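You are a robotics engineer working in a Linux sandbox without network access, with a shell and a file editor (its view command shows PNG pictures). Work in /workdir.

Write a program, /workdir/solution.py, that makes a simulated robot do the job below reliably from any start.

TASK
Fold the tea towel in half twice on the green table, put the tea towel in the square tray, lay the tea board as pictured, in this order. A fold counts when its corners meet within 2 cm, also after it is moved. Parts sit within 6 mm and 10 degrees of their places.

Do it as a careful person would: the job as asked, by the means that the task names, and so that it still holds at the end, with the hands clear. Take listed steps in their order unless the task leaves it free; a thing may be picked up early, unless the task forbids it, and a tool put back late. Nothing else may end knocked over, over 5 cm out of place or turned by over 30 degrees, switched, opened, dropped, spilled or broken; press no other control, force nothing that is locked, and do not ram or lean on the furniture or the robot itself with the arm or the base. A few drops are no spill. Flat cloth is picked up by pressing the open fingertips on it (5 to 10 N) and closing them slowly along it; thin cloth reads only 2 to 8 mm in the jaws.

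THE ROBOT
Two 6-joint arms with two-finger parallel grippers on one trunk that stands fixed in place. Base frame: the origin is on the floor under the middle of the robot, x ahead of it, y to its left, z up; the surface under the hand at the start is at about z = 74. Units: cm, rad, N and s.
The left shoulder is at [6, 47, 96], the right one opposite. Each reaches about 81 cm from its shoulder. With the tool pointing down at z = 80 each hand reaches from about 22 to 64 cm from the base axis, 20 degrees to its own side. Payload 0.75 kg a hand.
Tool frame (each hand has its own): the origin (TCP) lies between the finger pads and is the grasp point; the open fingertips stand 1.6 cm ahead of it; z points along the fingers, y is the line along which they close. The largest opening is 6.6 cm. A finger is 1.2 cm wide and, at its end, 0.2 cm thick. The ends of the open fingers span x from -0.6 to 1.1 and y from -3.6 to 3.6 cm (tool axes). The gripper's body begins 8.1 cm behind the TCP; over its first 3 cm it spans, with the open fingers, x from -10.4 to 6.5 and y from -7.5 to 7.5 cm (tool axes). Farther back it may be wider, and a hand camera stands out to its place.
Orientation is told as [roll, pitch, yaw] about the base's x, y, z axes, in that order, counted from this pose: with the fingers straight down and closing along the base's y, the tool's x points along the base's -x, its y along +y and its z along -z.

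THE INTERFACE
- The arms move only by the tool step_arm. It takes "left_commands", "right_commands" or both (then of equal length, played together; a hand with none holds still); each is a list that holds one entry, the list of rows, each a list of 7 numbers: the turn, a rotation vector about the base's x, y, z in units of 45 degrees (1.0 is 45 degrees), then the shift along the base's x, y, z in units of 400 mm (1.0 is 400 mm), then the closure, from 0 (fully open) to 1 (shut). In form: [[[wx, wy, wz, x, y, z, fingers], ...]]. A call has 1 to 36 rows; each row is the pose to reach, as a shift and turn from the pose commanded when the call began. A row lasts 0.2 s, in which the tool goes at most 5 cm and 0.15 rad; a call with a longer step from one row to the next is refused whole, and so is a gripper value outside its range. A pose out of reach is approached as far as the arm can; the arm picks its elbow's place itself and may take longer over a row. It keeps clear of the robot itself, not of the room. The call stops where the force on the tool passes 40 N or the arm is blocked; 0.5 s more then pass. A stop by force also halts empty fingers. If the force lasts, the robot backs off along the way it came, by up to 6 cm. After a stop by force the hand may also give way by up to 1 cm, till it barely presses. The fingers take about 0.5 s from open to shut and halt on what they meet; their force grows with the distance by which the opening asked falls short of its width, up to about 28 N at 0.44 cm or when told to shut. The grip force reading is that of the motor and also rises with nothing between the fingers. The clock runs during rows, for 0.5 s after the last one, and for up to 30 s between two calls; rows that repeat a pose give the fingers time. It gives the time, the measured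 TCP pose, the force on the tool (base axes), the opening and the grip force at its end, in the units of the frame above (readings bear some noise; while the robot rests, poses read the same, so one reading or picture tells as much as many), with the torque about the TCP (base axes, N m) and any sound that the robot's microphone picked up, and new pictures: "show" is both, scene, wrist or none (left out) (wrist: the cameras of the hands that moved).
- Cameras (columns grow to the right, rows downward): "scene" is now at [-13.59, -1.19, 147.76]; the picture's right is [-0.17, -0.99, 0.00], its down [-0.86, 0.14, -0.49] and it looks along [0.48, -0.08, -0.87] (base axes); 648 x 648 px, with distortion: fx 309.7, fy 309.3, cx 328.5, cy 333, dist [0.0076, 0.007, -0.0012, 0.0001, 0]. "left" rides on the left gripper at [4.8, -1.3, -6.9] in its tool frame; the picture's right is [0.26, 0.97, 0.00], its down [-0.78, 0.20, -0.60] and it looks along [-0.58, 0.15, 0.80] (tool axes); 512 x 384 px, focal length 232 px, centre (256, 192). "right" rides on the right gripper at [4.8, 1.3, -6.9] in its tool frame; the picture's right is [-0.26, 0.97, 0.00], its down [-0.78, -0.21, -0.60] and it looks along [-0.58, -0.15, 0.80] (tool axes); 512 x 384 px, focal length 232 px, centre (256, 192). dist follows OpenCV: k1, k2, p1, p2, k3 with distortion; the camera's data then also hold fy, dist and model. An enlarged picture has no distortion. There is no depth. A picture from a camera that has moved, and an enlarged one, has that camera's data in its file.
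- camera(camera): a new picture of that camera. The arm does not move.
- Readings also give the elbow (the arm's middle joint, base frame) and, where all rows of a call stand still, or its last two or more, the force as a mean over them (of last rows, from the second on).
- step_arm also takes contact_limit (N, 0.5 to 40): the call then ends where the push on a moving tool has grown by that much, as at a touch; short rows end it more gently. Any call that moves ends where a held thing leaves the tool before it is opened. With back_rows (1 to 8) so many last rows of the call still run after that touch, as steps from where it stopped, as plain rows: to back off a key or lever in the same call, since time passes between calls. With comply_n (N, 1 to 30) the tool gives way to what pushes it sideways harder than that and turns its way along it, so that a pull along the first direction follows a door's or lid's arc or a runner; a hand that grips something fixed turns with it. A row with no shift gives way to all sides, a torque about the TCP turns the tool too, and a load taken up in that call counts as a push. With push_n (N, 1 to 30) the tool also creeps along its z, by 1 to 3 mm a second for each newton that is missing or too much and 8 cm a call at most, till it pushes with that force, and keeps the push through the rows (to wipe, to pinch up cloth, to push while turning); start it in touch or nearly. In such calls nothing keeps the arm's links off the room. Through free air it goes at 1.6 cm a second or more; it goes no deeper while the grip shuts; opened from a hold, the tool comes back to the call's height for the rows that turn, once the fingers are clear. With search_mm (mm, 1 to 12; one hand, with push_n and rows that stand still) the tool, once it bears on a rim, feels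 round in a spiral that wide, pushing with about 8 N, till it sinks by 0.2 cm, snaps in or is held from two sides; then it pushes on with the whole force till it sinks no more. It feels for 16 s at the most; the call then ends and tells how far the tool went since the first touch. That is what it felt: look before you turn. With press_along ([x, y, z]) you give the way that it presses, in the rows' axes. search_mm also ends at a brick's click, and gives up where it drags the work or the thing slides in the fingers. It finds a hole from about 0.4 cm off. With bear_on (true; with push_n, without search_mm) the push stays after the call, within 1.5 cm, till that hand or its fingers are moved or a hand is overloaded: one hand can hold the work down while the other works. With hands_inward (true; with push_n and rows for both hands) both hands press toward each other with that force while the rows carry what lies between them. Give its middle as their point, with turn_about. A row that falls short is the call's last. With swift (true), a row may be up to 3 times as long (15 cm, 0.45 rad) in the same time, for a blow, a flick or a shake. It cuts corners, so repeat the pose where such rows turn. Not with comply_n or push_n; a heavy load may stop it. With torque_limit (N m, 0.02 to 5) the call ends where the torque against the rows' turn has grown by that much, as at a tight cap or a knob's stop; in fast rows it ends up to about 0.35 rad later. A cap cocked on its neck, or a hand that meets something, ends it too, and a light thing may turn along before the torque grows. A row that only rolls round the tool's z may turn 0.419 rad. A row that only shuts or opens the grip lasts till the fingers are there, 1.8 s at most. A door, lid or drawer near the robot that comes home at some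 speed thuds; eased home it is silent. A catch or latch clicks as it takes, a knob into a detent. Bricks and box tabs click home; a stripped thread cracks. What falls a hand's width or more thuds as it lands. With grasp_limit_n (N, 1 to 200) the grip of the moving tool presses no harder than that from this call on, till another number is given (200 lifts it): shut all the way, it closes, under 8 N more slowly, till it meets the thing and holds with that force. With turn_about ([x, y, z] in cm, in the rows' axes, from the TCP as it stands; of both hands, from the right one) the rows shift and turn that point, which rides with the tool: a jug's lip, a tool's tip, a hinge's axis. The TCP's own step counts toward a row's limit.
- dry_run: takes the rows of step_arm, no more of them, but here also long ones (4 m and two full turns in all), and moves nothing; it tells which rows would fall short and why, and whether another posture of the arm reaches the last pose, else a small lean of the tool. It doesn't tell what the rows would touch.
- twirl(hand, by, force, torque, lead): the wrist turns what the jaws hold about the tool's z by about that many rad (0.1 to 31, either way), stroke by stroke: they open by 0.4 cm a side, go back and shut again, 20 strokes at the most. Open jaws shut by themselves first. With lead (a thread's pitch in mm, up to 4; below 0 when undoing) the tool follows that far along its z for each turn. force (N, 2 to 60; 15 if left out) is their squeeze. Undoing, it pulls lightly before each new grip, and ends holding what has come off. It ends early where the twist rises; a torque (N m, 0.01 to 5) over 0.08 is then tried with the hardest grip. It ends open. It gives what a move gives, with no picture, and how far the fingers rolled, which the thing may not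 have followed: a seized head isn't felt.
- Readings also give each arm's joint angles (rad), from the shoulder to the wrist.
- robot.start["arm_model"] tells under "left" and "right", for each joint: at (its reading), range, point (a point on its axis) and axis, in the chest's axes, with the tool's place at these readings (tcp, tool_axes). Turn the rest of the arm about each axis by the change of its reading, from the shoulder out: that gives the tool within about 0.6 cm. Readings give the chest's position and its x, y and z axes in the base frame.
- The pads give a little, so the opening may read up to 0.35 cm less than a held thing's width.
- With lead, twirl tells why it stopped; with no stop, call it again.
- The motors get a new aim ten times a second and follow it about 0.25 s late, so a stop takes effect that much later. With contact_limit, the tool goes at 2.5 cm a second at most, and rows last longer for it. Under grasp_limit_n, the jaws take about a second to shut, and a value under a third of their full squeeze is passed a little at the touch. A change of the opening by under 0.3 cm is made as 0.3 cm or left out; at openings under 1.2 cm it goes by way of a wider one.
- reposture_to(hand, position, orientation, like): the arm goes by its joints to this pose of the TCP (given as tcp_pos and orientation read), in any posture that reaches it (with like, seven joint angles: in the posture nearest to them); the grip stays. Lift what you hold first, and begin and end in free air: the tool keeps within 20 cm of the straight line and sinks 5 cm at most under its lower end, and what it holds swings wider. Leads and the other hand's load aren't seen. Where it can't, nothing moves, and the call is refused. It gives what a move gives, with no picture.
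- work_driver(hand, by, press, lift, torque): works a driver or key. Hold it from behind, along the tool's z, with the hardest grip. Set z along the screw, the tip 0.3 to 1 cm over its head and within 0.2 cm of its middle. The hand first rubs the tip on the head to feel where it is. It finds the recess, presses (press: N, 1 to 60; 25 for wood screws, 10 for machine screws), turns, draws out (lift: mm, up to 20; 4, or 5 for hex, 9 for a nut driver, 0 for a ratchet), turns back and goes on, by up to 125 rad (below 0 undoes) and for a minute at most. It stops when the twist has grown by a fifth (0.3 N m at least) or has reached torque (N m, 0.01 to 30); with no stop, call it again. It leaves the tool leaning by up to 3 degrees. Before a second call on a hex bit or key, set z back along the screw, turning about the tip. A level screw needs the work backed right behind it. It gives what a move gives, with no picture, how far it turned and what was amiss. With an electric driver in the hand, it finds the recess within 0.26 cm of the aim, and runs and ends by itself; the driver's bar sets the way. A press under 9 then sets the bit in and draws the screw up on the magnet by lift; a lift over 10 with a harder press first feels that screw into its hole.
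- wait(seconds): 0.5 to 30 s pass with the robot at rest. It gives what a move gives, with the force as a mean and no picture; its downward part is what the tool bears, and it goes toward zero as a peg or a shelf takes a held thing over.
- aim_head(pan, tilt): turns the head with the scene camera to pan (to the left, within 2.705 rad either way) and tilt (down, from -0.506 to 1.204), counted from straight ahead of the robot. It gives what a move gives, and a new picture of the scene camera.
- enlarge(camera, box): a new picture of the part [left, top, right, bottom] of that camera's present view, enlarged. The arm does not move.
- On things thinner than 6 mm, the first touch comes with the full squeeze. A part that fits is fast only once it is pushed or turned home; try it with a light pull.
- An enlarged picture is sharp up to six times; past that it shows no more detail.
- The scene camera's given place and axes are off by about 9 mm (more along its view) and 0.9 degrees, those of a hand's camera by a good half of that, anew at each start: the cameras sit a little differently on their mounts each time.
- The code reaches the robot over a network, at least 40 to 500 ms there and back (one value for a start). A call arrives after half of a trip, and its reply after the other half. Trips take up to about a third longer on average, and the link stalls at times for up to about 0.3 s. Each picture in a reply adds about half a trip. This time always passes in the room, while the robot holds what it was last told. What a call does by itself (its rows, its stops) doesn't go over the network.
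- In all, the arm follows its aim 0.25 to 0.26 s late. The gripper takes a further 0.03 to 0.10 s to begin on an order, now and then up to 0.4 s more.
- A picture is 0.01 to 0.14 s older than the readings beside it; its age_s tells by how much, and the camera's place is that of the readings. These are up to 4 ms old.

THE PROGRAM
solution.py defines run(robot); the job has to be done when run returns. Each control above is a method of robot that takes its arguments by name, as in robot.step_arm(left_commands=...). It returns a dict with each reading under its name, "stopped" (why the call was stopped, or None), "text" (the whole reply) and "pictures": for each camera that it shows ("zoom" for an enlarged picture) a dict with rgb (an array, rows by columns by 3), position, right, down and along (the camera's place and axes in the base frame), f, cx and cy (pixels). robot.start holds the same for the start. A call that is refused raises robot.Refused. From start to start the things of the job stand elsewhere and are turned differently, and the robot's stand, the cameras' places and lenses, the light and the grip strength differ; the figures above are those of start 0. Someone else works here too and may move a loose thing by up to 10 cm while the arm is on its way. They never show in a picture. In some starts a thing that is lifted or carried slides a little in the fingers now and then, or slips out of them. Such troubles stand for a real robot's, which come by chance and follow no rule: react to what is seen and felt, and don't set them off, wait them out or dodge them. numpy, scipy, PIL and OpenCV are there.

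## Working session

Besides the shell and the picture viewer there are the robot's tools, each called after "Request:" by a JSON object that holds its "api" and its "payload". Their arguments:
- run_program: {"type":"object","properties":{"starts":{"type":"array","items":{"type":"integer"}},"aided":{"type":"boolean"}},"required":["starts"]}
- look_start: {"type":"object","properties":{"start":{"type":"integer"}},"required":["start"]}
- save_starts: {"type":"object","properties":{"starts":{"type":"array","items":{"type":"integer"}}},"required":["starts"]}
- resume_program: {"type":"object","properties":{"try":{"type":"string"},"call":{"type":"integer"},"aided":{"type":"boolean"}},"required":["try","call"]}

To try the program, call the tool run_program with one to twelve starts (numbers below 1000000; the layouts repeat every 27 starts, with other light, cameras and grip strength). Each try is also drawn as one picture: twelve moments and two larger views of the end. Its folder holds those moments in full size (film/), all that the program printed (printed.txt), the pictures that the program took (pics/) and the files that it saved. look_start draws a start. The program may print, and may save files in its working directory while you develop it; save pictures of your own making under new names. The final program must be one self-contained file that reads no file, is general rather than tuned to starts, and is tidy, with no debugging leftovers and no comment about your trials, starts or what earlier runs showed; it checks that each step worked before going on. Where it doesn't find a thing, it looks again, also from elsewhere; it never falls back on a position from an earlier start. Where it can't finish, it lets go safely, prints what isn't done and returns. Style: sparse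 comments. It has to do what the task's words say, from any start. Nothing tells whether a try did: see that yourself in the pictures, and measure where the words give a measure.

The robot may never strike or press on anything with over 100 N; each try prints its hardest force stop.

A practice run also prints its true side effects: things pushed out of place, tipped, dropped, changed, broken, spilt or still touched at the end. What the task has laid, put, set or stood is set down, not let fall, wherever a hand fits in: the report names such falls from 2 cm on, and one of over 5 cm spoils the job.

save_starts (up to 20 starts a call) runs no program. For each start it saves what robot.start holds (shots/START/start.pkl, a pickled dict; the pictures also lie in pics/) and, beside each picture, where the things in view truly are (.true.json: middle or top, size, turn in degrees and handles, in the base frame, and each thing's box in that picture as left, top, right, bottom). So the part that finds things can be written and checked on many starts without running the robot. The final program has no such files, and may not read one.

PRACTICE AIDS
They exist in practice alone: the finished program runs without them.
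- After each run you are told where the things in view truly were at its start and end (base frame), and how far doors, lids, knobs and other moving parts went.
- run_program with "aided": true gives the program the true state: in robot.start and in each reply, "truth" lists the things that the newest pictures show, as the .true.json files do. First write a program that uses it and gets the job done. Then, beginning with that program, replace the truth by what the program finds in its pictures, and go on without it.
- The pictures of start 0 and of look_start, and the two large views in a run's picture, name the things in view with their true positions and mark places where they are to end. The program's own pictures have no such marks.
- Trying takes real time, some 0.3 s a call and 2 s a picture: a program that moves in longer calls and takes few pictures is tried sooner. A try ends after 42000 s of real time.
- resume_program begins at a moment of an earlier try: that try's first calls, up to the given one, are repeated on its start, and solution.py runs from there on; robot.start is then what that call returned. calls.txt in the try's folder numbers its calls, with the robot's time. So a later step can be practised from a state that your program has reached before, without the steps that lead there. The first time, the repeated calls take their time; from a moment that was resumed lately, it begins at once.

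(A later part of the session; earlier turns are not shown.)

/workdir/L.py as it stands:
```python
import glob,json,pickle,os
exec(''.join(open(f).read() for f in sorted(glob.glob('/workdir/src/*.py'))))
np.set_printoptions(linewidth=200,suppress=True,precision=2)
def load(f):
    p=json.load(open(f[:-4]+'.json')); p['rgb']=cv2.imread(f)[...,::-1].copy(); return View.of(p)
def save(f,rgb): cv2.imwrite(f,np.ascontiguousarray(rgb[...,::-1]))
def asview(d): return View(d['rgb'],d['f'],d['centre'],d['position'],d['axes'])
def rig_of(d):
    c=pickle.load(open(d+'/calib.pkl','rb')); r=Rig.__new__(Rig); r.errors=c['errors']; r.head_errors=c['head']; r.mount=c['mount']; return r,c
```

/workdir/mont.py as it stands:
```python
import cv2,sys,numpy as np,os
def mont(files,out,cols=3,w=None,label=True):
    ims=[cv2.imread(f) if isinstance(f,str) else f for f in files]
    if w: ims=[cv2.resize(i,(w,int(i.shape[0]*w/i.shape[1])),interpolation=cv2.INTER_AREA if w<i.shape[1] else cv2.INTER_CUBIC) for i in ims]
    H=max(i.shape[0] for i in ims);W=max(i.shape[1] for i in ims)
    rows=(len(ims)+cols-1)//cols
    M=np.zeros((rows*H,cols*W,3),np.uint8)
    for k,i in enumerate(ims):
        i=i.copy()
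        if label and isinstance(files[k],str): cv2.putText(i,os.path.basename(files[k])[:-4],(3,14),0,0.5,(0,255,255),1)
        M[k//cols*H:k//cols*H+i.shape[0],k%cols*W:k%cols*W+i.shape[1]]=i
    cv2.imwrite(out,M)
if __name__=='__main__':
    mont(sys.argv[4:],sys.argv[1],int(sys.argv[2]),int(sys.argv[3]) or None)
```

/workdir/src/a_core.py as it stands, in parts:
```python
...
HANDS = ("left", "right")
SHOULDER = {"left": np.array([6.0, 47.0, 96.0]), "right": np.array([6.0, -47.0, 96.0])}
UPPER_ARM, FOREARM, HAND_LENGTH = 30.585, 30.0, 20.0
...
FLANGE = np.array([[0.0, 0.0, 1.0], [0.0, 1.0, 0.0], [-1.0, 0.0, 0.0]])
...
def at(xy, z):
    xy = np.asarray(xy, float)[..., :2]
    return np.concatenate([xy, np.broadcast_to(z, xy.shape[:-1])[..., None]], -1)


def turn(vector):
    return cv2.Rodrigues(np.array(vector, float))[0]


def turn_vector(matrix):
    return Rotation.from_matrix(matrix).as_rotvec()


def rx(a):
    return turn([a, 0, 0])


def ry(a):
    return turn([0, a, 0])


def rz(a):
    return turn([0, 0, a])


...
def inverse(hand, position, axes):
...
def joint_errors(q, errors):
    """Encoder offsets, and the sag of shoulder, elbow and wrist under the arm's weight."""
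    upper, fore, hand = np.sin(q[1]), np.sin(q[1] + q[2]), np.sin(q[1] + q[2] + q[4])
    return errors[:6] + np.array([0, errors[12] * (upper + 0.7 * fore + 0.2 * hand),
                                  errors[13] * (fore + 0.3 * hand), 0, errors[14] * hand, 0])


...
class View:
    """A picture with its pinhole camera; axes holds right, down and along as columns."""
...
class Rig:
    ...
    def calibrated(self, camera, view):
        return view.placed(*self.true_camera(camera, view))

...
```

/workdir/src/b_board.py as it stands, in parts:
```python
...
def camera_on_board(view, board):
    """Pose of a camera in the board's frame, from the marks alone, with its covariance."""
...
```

Request:
{"api": "run_program", "payload": {"starts": [1,4,7,10,11,12,13,15,17,19,20,22], "aided": true}}

```text
start 1: the program ran to its end; ended at 26 s after 21 calls; force stops 0; side effects: none; picture: runs/008_start1/film.png
truly, at the start (base frame, cm): tea towel middle [51.6, -11.9, 75.8], its own corners [[45.7, -4.6, 74.1], [46.5, -14.3, 74.1], [60.8, -20.5, 74.1], [60.4, -1.5, 74.1]], 34% lying open; green table top [58.8, 15.0, 74.0], turned 90.0 degrees; basket top [55.4, 16.0, 74.5], turned 91.0 degrees; bamboo tea board middle [43.8, -43.5, 75.1], turned -89.0 degrees; cup stand middle [31.6, 31.9, 74.6], turned -108.0 degrees; celadon cup middle [54.0, 34.1, 76.0], turned 166.0 degrees; cup stand middle [34.5, 16.5, 74.6], turned -161.0 degrees; celadon cup middle [30.3, -11.2, 76.0], turned 68.0 degrees; cup stand middle [35.4, -24.0, 74.6], turned -119.0 degrees; celadon cup middle [39.1, 0.4, 76.0], turned 145.0 degrees; small clay pot middle [71.3, -43.5, 76.8], turned 16.0 degrees; steel infuser middle [46.1, -27.1, 75.8], turned 53.0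 degrees; clay lid middle [66.7, -15.8, 75.5], turned -70.0 degrees; square tray middle [55.4, 16.0, 75.5], turned 91.0 degrees; tea set leaflet middle [82.7, -15.5, 87.3], turned -90.0 degrees; thumb nut middle [35.8, 38.0, 74.5], turned -90.0 degrees
truly, at the end (base frame, cm): tea towel middle [51.6, -11.9, 75.8], its own corners [[45.7, -4.6, 74.1], [46.5, -14.3, 74.1], [60.8, -20.5, 74.1], [60.4, -1.5, 74.1]], 34% lying open; green table top [58.8, 15.0, 74.0], turned 90.0 degrees; basket top [55.4, 16.0, 74.5], turned 91.0 degrees; bamboo tea board middle [43.8, -43.5, 75.1], turned -89.0 degrees; cup stand middle [31.6, 31.9, 74.6], turned -108.0 degrees; celadon cup middle [54.0, 34.1, 76.0], turned 166.0 degrees; cup stand middle [34.5, 16.5, 74.6], turned -161.0 degrees; celadon cup middle [30.3, -11.2, 76.0], turned 68.0 degrees; cup stand middle [35.4, -24.0, 74.6], turned -119.0 degrees; celadon cup middle [39.1, 0.4, 76.0], turned 145.0 degrees; small clay pot middle [71.3, -43.5, 76.8], turned 16.0 degrees; steel infuser middle [46.1, -27.1, 75.8], turned 53.0 degrees; clay lid middle [66.7, -15.8, 75.5], turned -70.0 degrees; square tray middle [55.4, 16.0, 75.5], turned 91.0 degrees; thumb nut middle [30.8, 38.0, 74.5], turned -90.0 degrees; thumb nut middle [35.8, 38.0, 74.5], turned -90.0 degrees

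start 4: the program ran to its end; ended at 29 s after 21 calls; force stops 0; side effects: none; picture: runs/008_start4/film.png
truly, at the start (base frame, cm): tea towel middle [46.6, 3.1, 75.8], its own corners [[40.7, 10.4, 74.1], [41.5, 0.7, 74.1], [55.8, -5.5, 74.1], [55.4, 13.5, 74.1]], 34% lying open; green table top [53.8, 30.0, 74.0], turned 90.0 degrees; basket top [41.5, 38.1, 74.5], turned -85.0 degrees; bamboo tea board middle [40.7, -20.4, 75.1], turned 92.0 degrees; cup stand middle [22.6, 33.6, 74.6], turned 172.0 degrees; celadon cup middle [60.9, 22.3, 76.0], turned 113.0 degrees; cup stand middle [31.6, 6.0, 74.6], turned 159.0 degrees; celadon cup middle [52.8, 20.5, 76.0], turned -7.0 degrees; cup stand middle [29.8, 16.6, 74.6], turned -100.0 degrees; celadon cup middle [39.4, 17.8, 76.0], turned 163.0 degrees; small clay pot middle [72.2, -31.2, 76.8], turned 138.0 degrees; steel infuser middle [44.8, -39.0, 75.8], turned -159.0 degrees; clay lid middle [60.8, -14.1, 75.5], turned -99.0 degrees; square tray middle [41.5, 38.1, 75.5], turned -85.0 degrees; orange fuse middle [47.3, 55.5, 75.1], turned -90.0 degrees; circuit board middle [38.8, 55.5, 75.0], turned -90.0 degrees
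truly, at the end (base frame, cm): tea towel middle [46.6, 3.1, 75.8], its own corners [[40.7, 10.4, 74.1], [41.5, 0.7, 74.1], [55.8, -5.5, 74.1], [55.4, 13.5, 74.1]], 34% lying open; green table top [53.8, 30.0, 74.0], turned 90.0 degrees; basket top [41.5, 38.1, 74.5], turned -85.0 degrees; bamboo tea board middle [40.7, -20.4, 75.1], turned 92.0 degrees; cup stand middle [22.6, 33.6, 74.6], turned 172.0 degrees; celadon cup middle [60.9, 22.3, 76.0], turned 113.0 degrees; cup stand middle [31.6, 6.0, 74.6], turned 159.0 degrees; celadon cup middle [52.8, 20.5, 76.0], turned -7.0 degrees; cup stand middle [29.8, 16.6, 74.6], turned -100.0 degrees; celadon cup middle [39.4, 17.8, 76.0], turned 163.0 degrees; small clay pot middle [72.2, -31.2, 76.8], turned 138.0 degrees; steel infuser middle [44.8, -39.0, 75.8], turned -159.0 degrees; clay lid middle [60.8, -14.1, 75.5], turned -99.0 degrees; square tray middle [41.5, 38.1, 75.5], turned -85.0 degrees

start 7: the program ran to its end; ended at 24 s after 21 calls; force stops 0; side effects: none; picture: runs/008_start7/film.png
truly, at the start (base frame, cm): tea towel middle [46.6, -6.8, 75.8], its own corners [[40.7, 0.4, 74.1], [41.5, -9.3, 74.1], [55.8, -15.5, 74.1], [55.4, 3.5, 74.1]], 34% lying open; green table top [53.8, 20.0, 74.0], turned 90.0 degrees; basket top [52.6, 26.5, 74.5], turned -90.0 degrees; bamboo tea board middle [37.1, -31.2, 75.1], turned -3.0 degrees; cup stand middle [27.8, 21.9, 74.6], turned 163.0 degrees; celadon cup middle [32.1, 34.9, 76.0], turned -74.0 degrees; cup stand middle [33.3, -6.7, 74.6], turned -144.0 degrees; celadon cup middle [54.4, 7.4, 76.0], turned 84.0 degrees; cup stand middle [25.6, 3.5, 74.6], turned 75.0 degrees; celadon cup middle [36.4, 8.7, 76.0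], turned 90.0 degrees; small clay pot middle [74.1, -36.3, 76.8], turned -171.0 degrees; steel infuser middle [59.9, -40.0, 75.8], turned -9.0 degrees; clay lid middle [63.9, -26.7, 75.5], turned 17.0 degrees; square tray middle [52.6, 26.5, 75.5], turned -90.0 degrees; thumb nut middle [30.8, 43.0, 74.5], turned -90.0 degrees
truly, at the end (base frame, cm): tea towel middle [46.6, -6.8, 75.8], its own corners [[40.7, 0.4, 74.1], [41.5, -9.3, 74.1], [55.8, -15.5, 74.1], [55.4, 3.5, 74.1]], 34% lying open; green table top [53.8, 20.0, 74.0], turned 90.0 degrees; basket top [52.6, 26.5, 74.5], turned -90.0 degrees; bamboo tea board middle [37.1, -31.2, 75.1], turned -3.0 degrees; cup stand middle [27.8, 21.9, 74.6], turned 163.0 degrees; celadon cup middle [32.1, 34.9, 76.0], turned -74.0 degrees; cup stand middle [33.3, -6.7, 74.6], turned -144.0 degrees; celadon cup middle [54.4, 7.4, 76.0], turned 84.0 degrees; cup stand middle [25.6, 3.5, 74.6], turned 75.0 degrees; celadon cup middle [36.4, 8.7, 76.0], turned 90.0 degrees; small clay pot middle [74.1, -36.3, 76.8], turned -171.0 degrees; steel infuser middle [59.9, -40.0, 75.8], turned -9.0 degrees; clay lid middle [63.9, -26.7, 75.5], turned 17.0 degrees; square tray middle [52.6, 26.5, 75.5], turned -90.0 degrees

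start 10: the program ran to its end; ended at 34 s after 21 calls; force stops 0; side effects: none; picture: runs/008_start10/film.png
truly, at the start (base frame, cm): tea towel middle [51.6, -11.9, 75.8], its own corners [[45.7, -4.6, 74.1], [46.5, -14.3, 74.1], [60.8, -20.5, 74.1], [60.4, -1.5, 74.1]], 34% lying open; green table top [58.8, 15.0, 74.0], turned 90.0 degrees; basket top [58.6, 22.9, 74.5], turned -99.0 degrees; bamboo tea board middle [39.7, -35.9, 75.1], turned -1.0 degrees; cup stand middle [28.9, 29.6, 74.6], turned 87.0 degrees; celadon cup middle [37.3, 22.4, 76.0], turned -54.0 degrees; cup stand middle [38.2, 3.4, 74.6], turned 19.0 degrees; celadon cup middle [50.7, 0.6, 76.0], turned 53.0 degrees; cup stand middle [31.6, 12.9, 74.6], turned 42.0 degrees; celadon cup middle [30.2, -11.5, 76.0], turned 6.0 degrees; small clay pot middle [60.8, -44.8, 76.8], turned -56.0 degrees; steel infuser middle [68.2, -18.2, 75.8], turned -86.0 degrees; clay lid middle [57.8, -28.8, 75.5], turned -35.0 degrees; square tray middle [58.6, 22.9, 75.5], turned -99.0 degrees; thumb nut middle [35.8, 38.0, 74.5], turned -90.0 degrees; thumb nut middle [30.8, 38.0, 74.5], turned -90.0 degrees
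truly, at the end (base frame, cm): tea towel middle [51.6, -11.9, 75.8], its own corners [[45.7, -4.6, 74.1], [46.5, -14.3, 74.1], [60.8, -20.5, 74.1], [60.4, -1.5, 74.1]], 34% lying open; green table top [58.8, 15.0, 74.0], turned 90.0 degrees; basket top [58.6, 22.9, 74.5], turned -99.0 degrees; bamboo tea board middle [39.7, -35.9, 75.1], turned -1.0 degrees; cup stand middle [28.9, 29.6, 74.6], turned 87.0 degrees; celadon cup middle [37.3, 22.4, 76.0], turned -54.0 degrees; cup stand middle [38.2, 3.4, 74.6], turned 19.0 degrees; celadon cup middle [50.7, 0.6, 76.0], turned 53.0 degrees; cup stand middle [31.6, 12.9, 74.6], turned 42.0 degrees; celadon cup middle [30.2, -11.5, 76.0], turned 6.0 degrees; small clay pot middle [60.8, -44.8, 76.8], turned -56.0 degrees; steel infuser middle [68.2, -18.2, 75.8], turned -86.0 degrees; clay lid middle [57.8, -28.8, 75.5], turned -35.0 degrees; thumb nut middle [30.8, 38.0, 74.5], turned -90.0 degrees; thumb nut middle [35.8, 38.0, 74.5], turned -90.0 degrees; square tray middle [58.6, 22.9, 75.5], turned -99.0 degrees

start 11: the program ran to its end; ended at 25 s after 21 calls; force stops 0; side effects: none; picture: runs/008_start11/film.png
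truly, at the start (base frame, cm): tea towel middle [50.4, -11.1, 75.9], its own corners [[45.6, -2.1, 74.5], [49.8, -14.4, 74.1], [59.8, -16.9, 74.2], [54.0, -1.6, 74.1]], 33% lying open; green table top [58.8, 15.0, 74.0], turned 90.0 degrees; basket top [58.0, 20.2, 74.5], turned -2.0 degrees; bamboo tea board middle [41.8, -40.8, 75.1], turned -90.0 degrees; cup stand middle [29.6, 29.5, 74.6], turned -11.0 degrees; celadon cup middle [38.0, 29.3, 76.0], turned -83.0 degrees; cup stand middle [36.1, 15.8, 74.6], turned -62.0 degrees; celadon cup middle [36.3, 7.1, 76.0], turned -165.0 degrees; cup stand middle [36.0, -17.4, 74.6], turned 123.0 degrees; celadon cup middle [37.7, -2.4, 76.0], turned -136.0 degrees; small clay pot middle [63.0, -47.9, 76.8], turned 83.0 degrees; steel infuser middle [53.8, -24.8, 75.8], turned -105.0 degrees; clay lid middle [45.1, -25.2, 75.5], turned 70.0 degrees; square tray middle [58.0, 20.2, 75.5], turned -2.0 degrees; thumb nut middle [35.8, 38.0, 74.5], turned -90.0 degrees; thumb nut middle [30.8, 38.0, 74.5], turned -90.0 degrees
truly, at the end (base frame, cm): tea towel middle [50.4, -11.1, 75.9], its own corners [[45.6, -2.1, 74.5], [49.8, -14.4, 74.1], [59.8, -16.9, 74.2], [54.0, -1.6, 74.1]], 33% lying open; green table top [58.8, 15.0, 74.0], turned 90.0 degrees; basket top [58.0, 20.2, 74.5], turned -2.0 degrees; bamboo tea board middle [41.8, -40.8, 75.1], turned -90.0 degrees; cup stand middle [29.6, 29.5, 74.6], turned -11.0 degrees; celadon cup middle [38.0, 29.3, 76.0], turned -83.0 degrees; cup stand middle [36.1, 15.8, 74.6], turned -62.0 degrees; celadon cup middle [36.3, 7.1, 76.0], turned -165.0 degrees; cup stand middle [36.0, -17.4, 74.6], turned 123.0 degrees; celadon cup middle [37.7, -2.4, 76.0], turned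 -136.0 degrees; small clay pot middle [63.0, -47.9, 76.8], turned 83.0 degrees; steel infuser middle [53.8, -24.8, 75.8], turned -105.0 degrees; clay lid middle [45.1, -25.2, 75.5], turned 70.0 degrees; thumb nut middle [30.8, 38.0, 74.5], turned -90.0 degrees; thumb nut middle [35.8, 38.0, 74.5], turned -90.0 degrees; square tray middle [58.0, 20.2, 75.5], turned -2.0 degrees

start 12: the program ran to its end; ended at 23 s after 21 calls; force stops 0; side effects: none; picture: runs/008_start12/film.png
truly, at the start (base frame, cm): tea towel middle [51.9, -4.1, 75.9], its own corners [[40.7, 2.4, 74.1], [49.9, -7.0, 74.1], [60.7, -13.7, 74.1], [59.0, 7.4, 74.1]], 41% lying open; green table top [58.8, 20.0, 74.0], turned 90.0 degrees; basket top [60.7, 28.7, 74.5], turned -91.0 degrees; bamboo tea board middle [45.1, -38.1, 75.1], turned -93.0 degrees; cup stand middle [30.6, 36.6, 74.6], turned -101.0 degrees; celadon cup middle [43.6, 34.9, 76.0], turned -97.0 degrees; cup stand middle [42.5, 22.1, 74.6], turned 40.0 degrees; celadon cup middle [44.8, 10.2, 76.0], turned -109.0 degrees; cup stand middle [30.8, 19.5, 74.6], turned -65.0 degrees; celadon cup middle [34.9, 2.5, 76.0], turned -146.0 degrees; small clay pot middle [77.4, -43.5, 76.8], turned -147.0 degrees; steel infuser middle [60.8, -20.6, 75.8], turned 132.0 degrees; clay lid middle [47.4, -21.7, 75.5], turned -87.0 degrees; square tray middle [60.7, 28.7, 75.5], turned -91.0 degrees; thumb nut middle [35.8, 43.0, 74.5], turned -90.0 degrees; thumb nut middle [30.8, 43.0, 74.5], turned -90.0 degrees
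truly, at the end (base frame, cm): tea towel middle [51.9, -4.1, 75.9], its own corners [[40.7, 2.4, 74.1], [49.9, -7.0, 74.1], [60.7, -13.7, 74.1], [59.0, 7.4, 74.1]], 41% lying open; green table top [58.8, 20.0, 74.0], turned 90.0 degrees; basket top [60.7, 28.7, 74.5], turned -91.0 degrees; bamboo tea board middle [45.1, -38.1, 75.1], turned -93.0 degrees; cup stand middle [30.6, 36.6, 74.6], turned -101.0 degrees; celadon cup middle [43.6, 34.9, 76.0], turned -97.0 degrees; cup stand middle [42.5, 22.1, 74.6], turned 40.0 degrees; celadon cup middle [44.8, 10.2, 76.0], turned -109.0 degrees; cup stand middle [30.8, 19.5, 74.6], turned -65.0 degrees; celadon cup middle [34.9, 2.5, 76.0], turned -146.0 degrees; small clay pot middle [77.4, -43.5, 76.8], turned -147.0 degrees; steel infuser middle [60.8, -20.6, 75.8], turned 132.0 degrees; clay lid middle [47.4, -21.7, 75.5], turned -87.0 degrees; thumb nut middle [30.8, 43.0, 74.5], turned -90.0 degrees

start 13: the program ran to its end; ended at 30 s after 21 calls; force stops 0; side effects: none; picture: runs/008_start13/film.png
truly, at the start (base frame, cm): tea towel middle [54.6, -8.8, 75.4], its own corners [[50.2, -1.6, 74.1], [51.8, -10.6, 74.1], [62.6, -17.7, 74.3], [64.0, 1.9, 74.1]], 43% lying open; green table top [58.8, 20.0, 74.0], turned 90.0 degrees; basket top [61.5, 28.4, 74.5], turned -78.0 degrees; bamboo tea board middle [42.7, -31.5, 75.1], turned -79.0 degrees; cup stand middle [30.3, 34.3, 74.6], turned 171.0 degrees; celadon cup middle [43.4, 32.1, 76.0], turned -180.0 degrees; cup stand middle [40.2, 10.9, 74.6], turned 31.0 degrees; celadon cup middle [32.6, 22.8, 76.0], turned -145.0 degrees; cup stand middle [36.6, 1.8, 74.6], turned 81.0 degrees; celadon cup middle [39.2,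 -7.2, 76.0], turned 75.0 degrees; small clay pot middle [70.6, -42.0, 76.8], turned 163.0 degrees; steel infuser middle [52.3, 6.0, 75.8], turned 8.0 degrees; clay lid middle [65.0, -17.5, 75.5], turned -80.0 degrees; thumb nut middle [35.8, 43.0, 74.5], turned -90.0 degrees; thumb nut middle [30.8, 43.0, 74.5], turned -90.0 degrees; square tray middle [61.5, 28.4, 75.5], turned -78.0 degrees
truly, at the end (base frame, cm): tea towel middle [54.6, -8.8, 75.4], its own corners [[50.2, -1.6, 74.1], [51.8, -10.6, 74.1], [62.6, -17.7, 74.3], [64.0, 1.9, 74.1]], 43% lying open; green table top [58.8, 20.0, 74.0], turned 90.0 degrees; basket top [61.5, 28.4, 74.5], turned -78.0 degrees; bamboo tea board middle [42.7, -31.5, 75.1], turned -79.0 degrees; cup stand middle [30.3, 34.3, 74.6], turned 171.0 degrees; celadon cup middle [43.4, 32.1, 76.0], turned -180.0 degrees; cup stand middle [40.2, 10.9, 74.6], turned 31.0 degrees; celadon cup middle [32.6, 22.8, 76.0], turned -145.0 degrees; cup stand middle [36.6, 1.8, 74.6], turned 81.0 degrees; celadon cup middle [39.2, -7.2, 76.0], turned 75.0 degrees; small clay pot middle [70.6, -42.0, 76.8], turned 163.0 degrees; steel infuser middle [52.3, 6.0, 75.8], turned 8.0 degrees; clay lid middle [65.0, -17.5, 75.5], turned -80.0 degrees; thumb nut middle [30.8, 43.0, 74.5], turned -90.0 degrees

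start 15: the program ran to its end; ended at 27 s after 21 calls; force stops 0; side effects: none; picture: runs/008_start15/film.png
truly, at the start (base frame, cm): tea towel middle [53.9, 1.4, 75.6], its own corners [[49.9, 7.5, 74.1], [52.6, -0.2, 74.1], [60.7, -12.5, 74.1], [58.5, 6.9, 74.1]], 32% lying open; green table top [58.8, 25.0, 74.0], turned 90.0 degrees; basket top [58.0, 32.9, 74.5], turned -98.0 degrees; bamboo tea board middle [43.8, -33.5, 75.1], turned -90.0 degrees; cup stand middle [51.4, 11.5, 74.6], turned -5.0 degrees; celadon cup middle [28.3, 35.5, 76.0], turned 162.0 degrees; cup stand middle [32.1, 7.1, 74.6], turned -8.0 degrees; celadon cup middle [39.3, -8.8, 76.0], turned -81.0 degrees; cup stand middle [29.1, 22.3, 74.6], turned -177.0 degrees; celadon cup middle [39.7, 26.7, 76.0], turned -110.0 degrees; small clay pot middle [70.7, -37.6, 76.8], turned 138.0 degrees; steel infuser middle [66.6, -17.4, 75.8], turned -67.0 degrees; clay lid middle [49.2, -12.6, 75.5], turned -69.0 degrees
truly, at the end (base frame, cm): tea towel middle [53.9, 1.4, 75.6], its own corners [[49.9, 7.5, 74.1], [52.6, -0.2, 74.1], [60.7, -12.5, 74.1], [58.5, 6.9, 74.1]], 32% lying open; green table top [58.8, 25.0, 74.0], turned 90.0 degrees; basket top [58.0, 32.9, 74.5], turned -98.0 degrees; bamboo tea board middle [43.8, -33.5, 75.1], turned -90.0 degrees; cup stand middle [51.4, 11.5, 74.6], turned -5.0 degrees; celadon cup middle [28.3, 35.5, 76.0], turned 162.0 degrees; cup stand middle [32.1, 7.1, 74.6], turned -8.0 degrees; celadon cup middle [39.3, -8.8, 76.0], turned -81.0 degrees; cup stand middle [29.1, 22.3, 74.6], turned -177.0 degrees; celadon cup middle [39.7, 26.7, 76.0], turned -110.0 degrees; small clay pot middle [70.7, -37.6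, 76.8], turned 138.0 degrees; steel infuser middle [66.6, -17.4, 75.8], turned -67.0 degrees; clay lid middle [49.2, -12.6, 75.5], turned -69.0 degrees

start 17: the program ran to its end; ended at 24 s after 21 calls; force stops 0; side effects: none; picture: runs/008_start17/film.png
truly, at the start (base frame, cm): tea towel middle [52.8, -2.7, 75.9], its own corners [[49.1, 4.6, 74.7], [49.1, -5.5, 74.1], [62.0, -9.1, 74.1], [63.1, 1.0, 74.6]], 31% lying open; green table top [58.8, 25.0, 74.0], turned 90.0 degrees; basket top [59.7, 20.8, 74.5], turned 176.0 degrees; bamboo tea board middle [43.8, -33.5, 75.1], turned -90.0 degrees; cup stand middle [43.0, 33.2, 74.6], turned -96.0 degrees; celadon cup middle [35.0, 27.8, 76.0], turned 96.0 degrees; cup stand middle [29.9, 15.7, 74.6], turned 92.0 degrees; celadon cup middle [29.2, -2.4, 76.0], turned -111.0 degrees; cup stand middle [37.9, 16.0, 74.6], turned 162.0 degrees; celadon cup middle [40.4, 7.9, 76.0], turned 95.0 degrees; small clay pot middle [73.6, -36.6, 76.8], turned 90.0 degrees; steel infuser middle [64.0, -17.2, 75.8], turned -30.0 degrees; clay lid middle [40.0, -6.2, 75.5], turned -8.0 degrees; square tray middle [59.7, 20.8, 75.5], turned 176.0 degrees
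truly, at the end (base frame, cm): tea towel middle [52.8, -2.7, 75.9], its own corners [[49.1, 4.6, 74.7], [49.1, -5.5, 74.1], [62.0, -9.1, 74.1], [63.1, 1.0, 74.6]], 31% lying open; green table top [58.8, 25.0, 74.0], turned 90.0 degrees; basket top [59.7, 20.8, 74.5], turned 176.0 degrees; bamboo tea board middle [43.8, -33.5, 75.1], turned -90.0 degrees; cup stand middle [43.0, 33.2, 74.6], turned -96.0 degrees; celadon cup middle [35.0, 27.8, 76.0], turned 96.0 degrees; cup stand middle [29.9, 15.7, 74.6], turned 92.0 degrees; celadon cup middle [29.2, -2.4, 76.0], turned -111.0 degrees; cup stand middle [37.9, 16.0, 74.6], turned 162.0 degrees; celadon cup middle [40.4, 7.9, 76.0], turned 95.0 degrees; small clay pot middle [73.6, -36.6, 76.8], turned 90.0 degrees; steel infuser middle [64.0, -17.2, 75.8], turned -30.0 degrees; clay lid middle [40.0, -6.2, 75.5], turned -8.0 degrees; square tray middle [59.7, 20.8, 75.5], turned 176.0 degrees

start 19: the program ran to its end; ended at 25 s after 21 calls; force stops 0; side effects: none; picture: runs/008_start19/film.png
truly, at the start (base frame, cm): tea towel middle [48.0, -13.6, 75.9], its own corners [[43.5, -6.2, 74.3], [43.5, -15.6, 74.1], [57.7, -18.9, 74.2], [52.9, -2.9, 74.1]], 34% lying open; green table top [58.8, 15.0, 74.0], turned 90.0 degrees; basket top [57.2, 22.1, 74.5], turned -106.0 degrees; bamboo tea board middle [46.2, -44.4, 75.1], turned -90.0 degrees; cup stand middle [29.6, 26.3, 74.6], turned -86.0 degrees; celadon cup middle [37.8, 27.5, 76.0], turned -26.0 degrees; cup stand middle [36.0, -12.2, 74.6], turned -176.0 degrees; celadon cup middle [51.2, 0.3, 76.0], turned 95.0 degrees; cup stand middle [59.7, 3.0, 74.6], turned 25.0 degrees; celadon cup middle [30.5, 15.0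, 76.0], turned -142.0 degrees; small clay pot middle [79.9, -44.4, 76.8], turned -89.0 degrees; steel infuser middle [67.1, -14.0, 75.8], turned -115.0 degrees; clay lid middle [30.6, -21.7, 75.5], turned 29.0 degrees; square tray middle [57.2, 22.1, 75.5], turned -106.0 degrees; thumb nut middle [35.8, 38.0, 74.5], turned -90.0 degrees; thumb nut middle [30.8, 38.0, 74.5], turned -90.0 degrees
truly, at the end (base frame, cm): tea towel middle [48.0, -13.6, 75.9], its own corners [[43.5, -6.2, 74.3], [43.5, -15.6, 74.1], [57.7, -18.9, 74.2], [52.9, -2.9, 74.1]], 34% lying open; green table top [58.8, 15.0, 74.0], turned 90.0 degrees; basket top [57.2, 22.1, 74.5], turned -106.0 degrees; bamboo tea board middle [46.2, -44.4, 75.1], turned -90.0 degrees; cup stand middle [29.6, 26.3, 74.6], turned -86.0 degrees; celadon cup middle [37.8, 27.5, 76.0], turned -26.0 degrees; cup stand middle [36.0, -12.2, 74.6], turned -176.0 degrees; celadon cup middle [51.2, 0.3, 76.0], turned 95.0 degrees; cup stand middle [59.7, 3.0, 74.6], turned 25.0 degrees; celadon cup middle [30.5, 15.0, 76.0], turned -142.0 degrees; small clay pot middle [79.9, -44.4, 76.8], turned -89.0 degrees; steel infuser middle [67.1, -14.0, 75.8], turned -115.0 degrees; clay lid middle [30.6, -21.7, 75.5], turned 29.0 degrees; thumb nut middle [30.8, 38.0, 74.5], turned -90.0 degrees; thumb nut middle [35.8, 38.0, 74.5], turned -90.0 degrees; square tray middle [57.2, 22.1, 75.5], turned -106.0 degrees

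start 20: the program ran to its end; ended at 29 s after 21 calls; force stops 0; side effects: none; picture: runs/008_start20/film.png
truly, at the start (base frame, cm): tea towel middle [56.0, -8.3, 75.8], its own corners [[49.8, -0.1, 74.1], [57.3, -8.1, 74.1], [66.0, -15.5, 74.2], [59.8, -0.2, 74.1]], 33% lying open; green table top [63.8, 20.0, 74.0], turned 90.0 degrees; basket top [63.0, 20.8, 74.5], turned -90.0 degrees; bamboo tea board middle [48.8, -38.5, 75.1], turned -90.0 degrees; cup stand middle [33.0, 36.2, 74.6], turned -61.0 degrees; celadon cup middle [63.9, 39.6, 76.0], turned -4.0 degrees; cup stand middle [41.2, 8.5, 74.6], turned 147.0 degrees; celadon cup middle [38.1, -12.8, 76.0], turned -111.0 degrees; cup stand middle [31.5, 15.2, 74.6], turned -83.0 degrees; celadon cup middle [44.7, 32.9, 76.0], turned 148.0 degrees; small clay pot middle [77.8, -39.6, 76.8], turned -13.0 degrees; steel infuser middle [64.8, -20.9, 75.8], turned 93.0 degrees; clay lid middle [50.0, -18.1, 75.5], turned -1.0 degrees; square tray middle [63.0, 20.8, 75.5], turned -90.0 degrees; thumb nut middle [35.8, 43.0, 74.5], turned -90.0 degrees; thumb nut middle [40.8, 43.0, 74.5], turned -90.0 degrees
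truly, at the end (base frame, cm): tea towel middle [56.0, -8.3, 75.8], its own corners [[49.8, -0.1, 74.1], [57.3, -8.1, 74.1], [66.0, -15.5, 74.2], [59.8, -0.2, 74.1]], 33% lying open; green table top [63.8, 20.0, 74.0], turned 90.0 degrees; basket top [63.0, 20.8, 74.5], turned -90.0 degrees; bamboo tea board middle [48.8, -38.5, 75.1], turned -90.0 degrees; cup stand middle [33.0, 36.2, 74.6], turned -61.0 degrees; celadon cup middle [63.9, 39.6, 76.0], turned -4.0 degrees; cup stand middle [41.2, 8.5, 74.6], turned 147.0 degrees; celadon cup middle [38.1, -12.8, 76.0], turned -111.0 degrees; cup stand middle [31.5, 15.2, 74.6], turned -83.0 degrees; celadon cup middle [44.7, 32.9, 76.0], turned 148.0 degrees; small clay pot middle [77.8, -39.6, 76.8], turned -13.0 degrees; steel infuser middle [64.8, -20.9, 75.8], turned 93.0 degrees; clay lid middle [50.0, -18.1, 75.5], turned -1.0 degrees

start 22: the program ran to its end; ended at 25 s after 21 calls; force stops 0; side effects: none; picture: runs/008_start22/film.png
truly, at the start (base frame, cm): tea towel middle [57.1, -16.1, 75.8], its own corners [[47.4, -6.0, 75.2], [54.4, -19.2, 74.1], [65.5, -24.8, 74.1], [65.2, -6.8, 74.1]], 37% lying open; green table top [58.8, 10.0, 74.0], turned 90.0 degrees; basket top [66.1, 16.2, 74.5], turned 171.0 degrees; bamboo tea board middle [43.8, -48.5, 75.1], turned -90.0 degrees; cup stand middle [29.0, 27.2, 74.6], turned -100.0 degrees; celadon cup middle [40.1, 27.6, 76.0], turned -81.0 degrees; cup stand middle [46.4, 18.6, 74.6], turned 20.0 degrees; celadon cup middle [32.0, -5.8, 76.0], turned 93.0 degrees; cup stand middle [37.6, 14.2, 74.6], turned 165.0 degrees; celadon cup middle [44.9, -1.1, 76.0], turned -64.0 degrees; small clay pot middle [67.1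, -50.9, 76.8], turned -71.0 degrees; steel infuser middle [55.4, -34.5, 75.8], turned 82.0 degrees; clay lid middle [64.9, -37.8, 75.5], turned -69.0 degrees; thumb nut middle [35.8, 33.0, 74.5], turned -90.0 degrees; thumb nut middle [30.8, 33.0, 74.5], turned -90.0 degrees; square tray middle [66.1, 16.2, 75.5], turned 171.0 degrees
truly, at the end (base frame, cm): tea towel middle [57.1, -16.1, 75.8], its own corners [[47.4, -6.0, 75.2], [54.4, -19.2, 74.1], [65.5, -24.8, 74.1], [65.2, -6.8, 74.1]], 37% lying open; green table top [58.8, 10.0, 74.0], turned 90.0 degrees; basket top [66.1, 16.2, 74.5], turned 171.0 degrees; bamboo tea board middle [43.8, -48.5, 75.1], turned -90.0 degrees; cup stand middle [29.0, 27.2, 74.6], turned -100.0 degrees; celadon cup middle [40.1, 27.6, 76.0], turned -81.0 degrees; cup stand middle [46.4, 18.6, 74.6], turned 20.0 degrees; celadon cup middle [32.0, -5.8, 76.0], turned 93.0 degrees; cup stand middle [37.6, 14.2, 74.6], turned 165.0 degrees; celadon cup middle [44.9, -1.1, 76.0], turned -64.0 degrees; small clay pot middle [67.1, -50.9, 76.8], turned -71.0 degrees; steel infuser middle [55.4, -34.5, 75.8], turned 82.0 degrees; clay lid middle [64.9, -37.8, 75.5], turned -69.0 degrees; thumb nut middle [30.8, 33.0, 74.5], turned -90.0 degrees; thumb nut middle [35.8, 33.0, 74.5], turned -90.0 degrees; thumb nut middle [30.8, 38.0, 74.5], turned -90.0 degrees
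```

```bash
cd /workdir; for d in $(ls -d runs/008_*); do echo $d $(stat -c %y $d/calib.pkl | cut -c12-19); grep -a 'adjust\|TROUBLE' $d/log.txt | tail -1 | sed "s/'//g"; done
```

```text
runs/008_start1 23:45:50
TROUBLE the views of the tea board do not agree
runs/008_start10 23:46:00
adjust [ 39.61 -36.26  -0.03] [s, l, r, l, r, l, r, l, r, l, r] [0.4  0.99 1.73 0.74 1.32 3.05 1.38 3.48 0.92 2.09 1.36]
runs/008_start11 23:45:47
adjust [ 42.66 -40.59   4.72] [s, r, l, r, l, r, l, r, l, r] [0.15 3.6  2.   4.1  2.97 2.62 2.   2.66 2.41 2.29]
runs/008_start12 23:45:42
adjust [ 44.9  -37.89   4.67] [s, l, r, l, r, l, r, l, r, l, r] [0.21 0.88 2.34 0.85 1.47 2.43 1.57 1.54 0.91 1.47 1.89]
runs/008_start13 23:45:16
adjust [ 41.93 -31.86   4.9 ] [s, l, r, l, r, l, r, l, r, l, r] [0.18 1.41 3.22 0.88 3.68 2.44 2.01 2.25 1.82 1.96 2.8 ]
runs/008_start15 23:45:52
adjust [ 44.28 -33.12   4.72] [s, l, r, l, r, l, r, l, r, l, r] [0.18 3.32 2.   2.11 1.44 4.03 1.64 4.16 0.83 3.08 1.59]
runs/008_start17 23:45:04
adjust [ 44.21 -32.89   4.73] [s, l, r, l, r, l, r, l, r, l, r] [0.16 2.12 4.92 2.34 3.92 4.15 2.91 3.99 3.06 3.96 2.69]
runs/008_start19 23:45:06
adjust [ 45.62 -44.97   4.7 ] [s, l, r, l, r, l, r, l, r, l, r] [0.31 1.92 1.68 1.24 1.61 2.92 0.94 2.45 1.5  1.79 1.93]
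runs/008_start20 23:45:14
adjust [ 49.03 -38.46   4.71] [s, r, l, r, l, r, l, r, l, r] [0.16 2.3  1.18 2.24 2.51 2.1  1.09 1.67 1.66 1.85]
runs/008_start22 23:45:43
adjust [ 44.62 -48.15   4.72] [s, r, l, r, l, r, l, r, l, r] [0.28 2.56 1.52 2.45 2.24 1.42 1.48 1.32 1.63 2.38]
runs/008_start4 23:45:15
adjust [ 40.65 -20.48   1.6 ] [s, r, l, r, l, r, l, r, l, r] [0.24 3.45 2.19 0.98 3.65 1.73 2.74 2.01 2.91 1.55]
runs/008_start7 23:45:04
adjust [ 37.88 -31.1    6.25] [s, r, l, r, l, r, l, r, l, r] [0.45 4.25 2.25 3.83 2.02 2.7  1.88 2.5  1.5  2.4 ]
```

```bash
cd /workdir; cat > calrep.py <<'E'
from L import *
D=sorted(glob.glob('runs/008_*'))
out={}
for d in D:
    rig,c=rig_of(d); pano=asview(c['pano']); T=[t for t in c['truth'] if t['name']=='bamboo tea board'][0]
    board=c['board'] if c['board'] is not None else np.array([*T['centre'][:2],np.radians(T['yaw'])])
    fs=sorted(glob.glob(d+'/pics/*.png'))[-10:]
    S=[('scene',pano,camera_on_board(rig.calibrated('scene',pano),board))]
    for k,f in enumerate(fs):
        h=HANDS[k%2]; v=load(f); s=camera_on_board(rig.calibrated(h,v),board)
        if s is not None: S.append((h,v,s))
    out[d]=([(h,View(np.zeros((2,2,3)),v.f,v.centre,v.position,v.axes).__dict__,s) for h,v,s in S],board,T); print(d,len(S))
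pickle.dump(out,open('sight.pkl','wb'))
E
python3 calrep.py; python3 mont.py pics/a.png 5 384 $(ls runs/008_start1/pics/*.png | tail -10) $(ls runs/008_start4/pics/*.png | tail -10)
```

```text
runs/008_start1 11
runs/008_start10 11
runs/008_start11 11
runs/008_start12 11
runs/008_start13 11
runs/008_start15 11
runs/008_start17 11
runs/008_start19 11
runs/008_start20 11
runs/008_start22 11
runs/008_start4 11
runs/008_start7 11
```

View /workdir/pics/a.png

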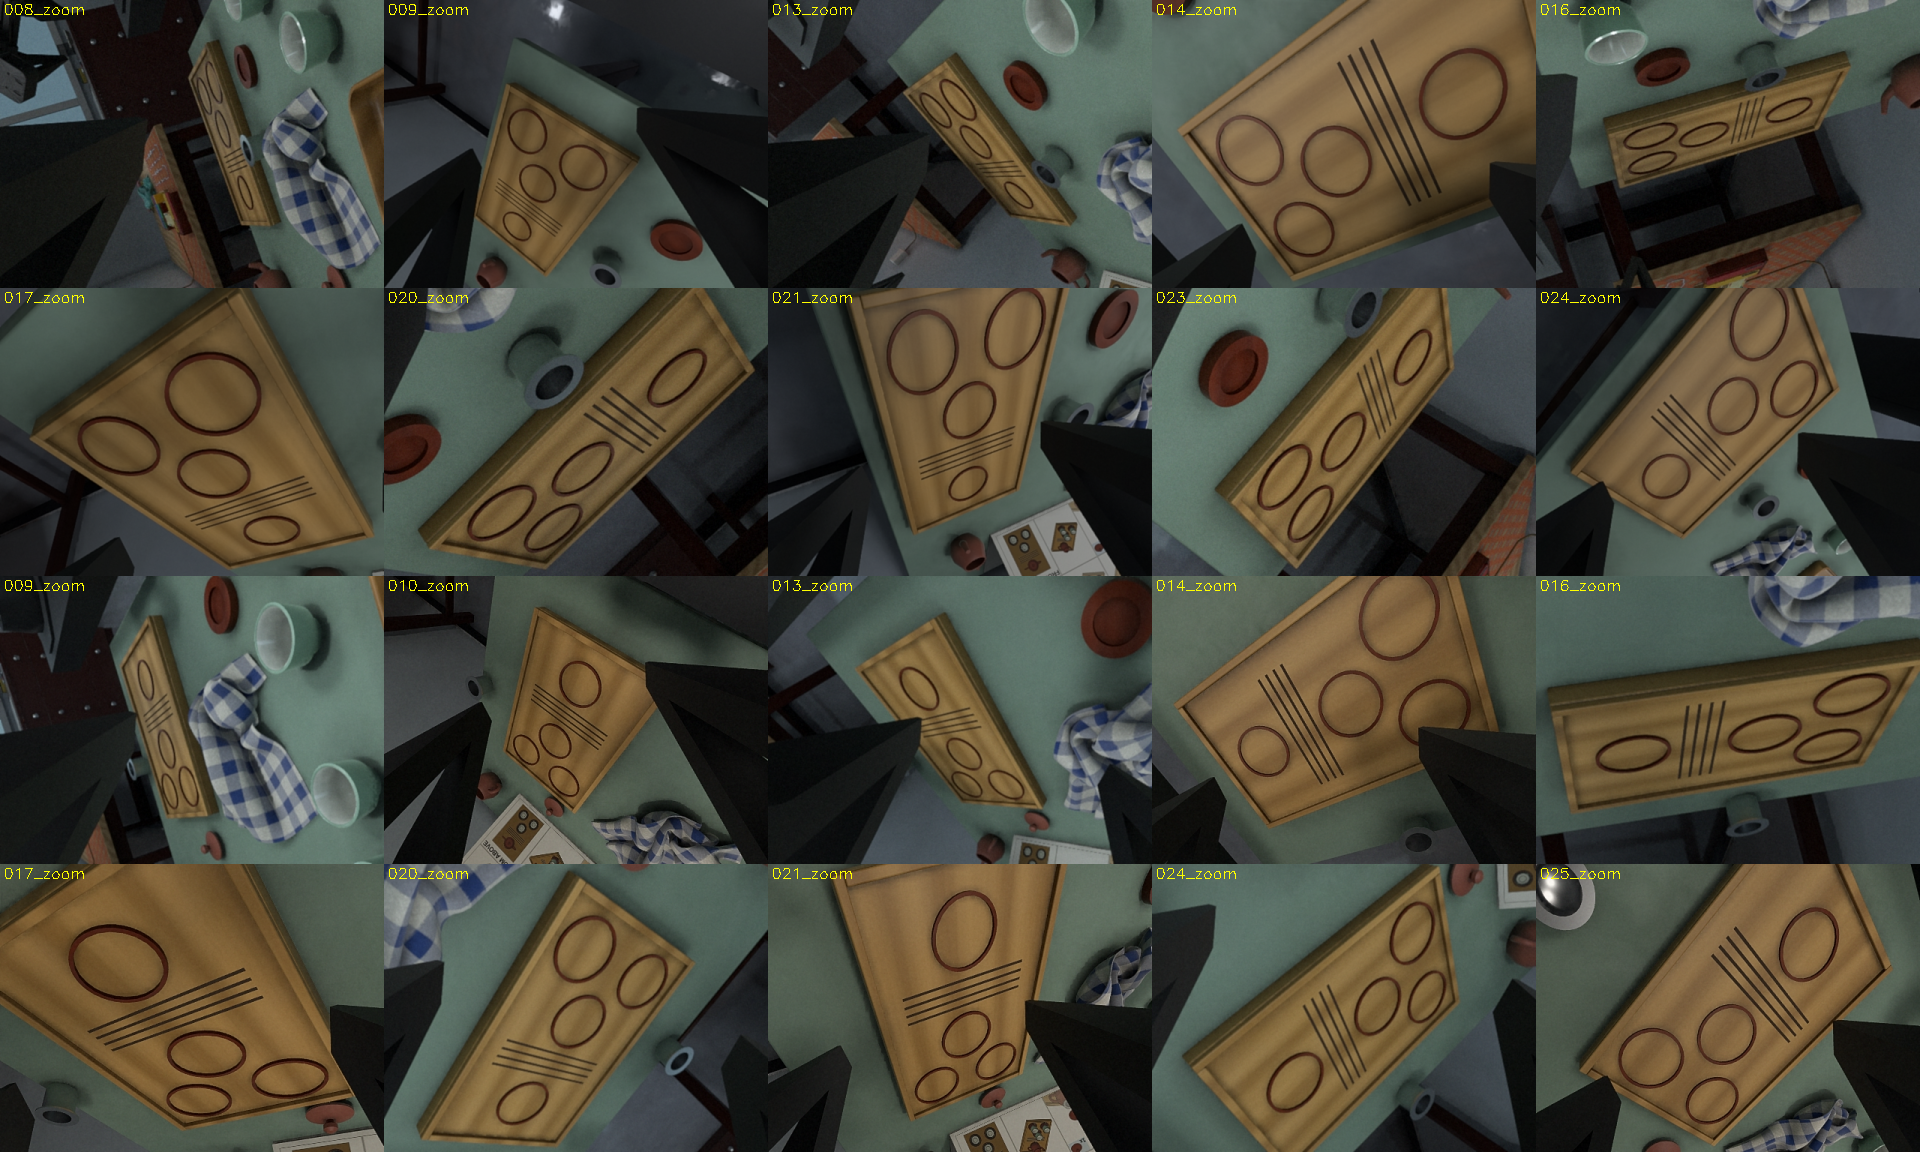

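```bash
cd /workdir; cat > calmod.py <<'E'
from L import *
S=pickle.load(open('sight.pkl','rb'))
def fw(h,q,ex):
    B=turn([*ex[3:5],0]); waist=B@rz(q[0])@rx(ex[8]); fo=waist@ry(q[1])@turn([ex[9],0,ex[10]])@ry(q[2]-np.pi/2)
    w=SHOULDER[h]+ex[:3]+(UPPER_ARM+ex[5])*(waist@ry(q[1]))[:,2]+(FOREARM+ex[6])*fo[:,0]
    ax=fo@rx(q[3])@rz(ex[11])@ry(q[4])@rz(ex[12])@rx(q[5])@FLANGE
    return w+(HAND_LENGTH+ex[7])*ax[:,2],ax
base=np.r_[0.03,0.02,0.02,0.06,0.04,0.05,[0.01]*3,[0.45]*3,0.002,0.003,0.003]
def fit(d,exs,pin):
    rig,c=rig_of(d); sg,board,T=S[d]; board=np.array([*T['centre'][:2],np.radians(T['yaw'])])
    arm=np.r_[base,exs]; n=len(arm); spread=np.r_[arm,arm,(.03,.03,.005) if pin else (5,5,.3)]; us=np.zeros(len(spread)); us[[12,n+12]]=.003
    jit=np.diag([0.001]*3+[0.03]*3)**2; O=[]
    for h,v,(p,a,cov) in sg[1:]:
        off,tu=rig.mount[h]; ax=v['axes']@tu.T; O.append((h,inverse(h,v['position']-ax@off,ax),p,a,np.linalg.cholesky(np.linalg.inv(cov+jit)).T))
    def f(x):
        pl=board+x[-3:]; out=[(x-us)/spread]; back=rz(-pl[2])
        for h,q,p,a,W in O:
            e=x[:n] if h=='left' else x[n:2*n]; P,A=fw(h,q+joint_errors(q,e),e[15:]); off,tu=rig.mount[h]
            out.append(W@np.r_[turn_vector(back@A@tu@turn(e[6:9])@a.T),back@(P+A@(off+e[9:12])-at(pl,0.))-p])
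        return np.concatenate(out)
    r=least_squares(f,us,x_scale=spread,max_nfev=5); J=r.jac*spread
    return r.x,2*r.cost+np.linalg.slogdet(J.T@J)[1],np.sum(r.fun[len(us):]**2),n
z=1e-5
for name,exs in dict(none=[z]*13,shift=[.4]*3+[z]*10,tilt=[z]*3+[.004]*2+[z]*8,shift_tilt=[.4]*3+[.004]*2+[z]*8,links=[z]*5+[.2]*3+[z]*5,shift_links=[.4]*3+[z]*2+[.2]*3+[z]*5,shift_twist=[.4]*3+[z]*5+[.003]*5).items():
    R=[fit(d,np.array(exs),True) for d in S]; n=R[0][3]; X=np.array([r[0][:2*n] for r in R]).reshape(-1,n)
    print(name,'evid',round(np.mean([r[1] for r in R]),1),'chi',np.round([r[2] for r in R]))
    if name in('shift','shift_tilt'):
        k=np.where(np.r_[base,exs]<.1,57.3,1); print((X*k).mean(0)[:20]);print((X*k).std(0)[:20])
E
time python3 calmod.py
```

```text
none evid 383.1 chi [ 66.  62. 250.  40. 230. 153. 230. 146.  53. 175.  63. 197.]
shift evid 239.3 chi [50. 34. 49. 25. 54. 59. 85. 35. 36. 34. 29. 56.]
[ 0.03 -0.3   0.05 -0.25 -0.27 -0.39  0.23 -0.02 -0.04 -0.12  0.03  0.37  0.14  0.06  0.05 -0.05 -0.04 -0.1   0.    0.  ]
[0.54 0.19 0.33 1.61 1.25 2.13 0.4  0.25 0.23 0.38 0.33 0.43 0.07 0.07 0.08 0.45 0.22 0.1  0.   0.  ]
tilt evid 344.5 chi [ 27.  36. 174.  39. 195. 106. 147. 132.  43. 158.  47. 124.]
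shift_tilt evid 225.8 chi [23. 16. 19. 23. 18. 23. 43. 32. 19. 22. 19. 16.]
[ 0.06 -0.38  0.06 -0.25 -0.24 -0.31  0.18  0.   -0.02 -0.12  0.04  0.38  0.13  0.04  0.03 -0.05 -0.06 -0.08 -0.03  0.16]
[0.56 0.25 0.35 1.6  1.24 2.12 0.35 0.24 0.22 0.39 0.32 0.43 0.06 0.03 0.05 0.45 0.22 0.06 0.12 0.22]
links evid 275.0 chi [ 40.  44.  74.  41. 124.  66. 124.  88.  27.  61.  53. 112.]
shift_links evid 232.9 chi [29. 22. 32. 13. 35. 43. 59. 18. 20. 20. 23. 46.]
shift_twist evid 246.6 chi [43. 23. 43. 20. 51. 36. 73. 28. 31. 29. 22. 49.]
real	0m41.532s
user	1m13.845s
sys	0m0.128s
```

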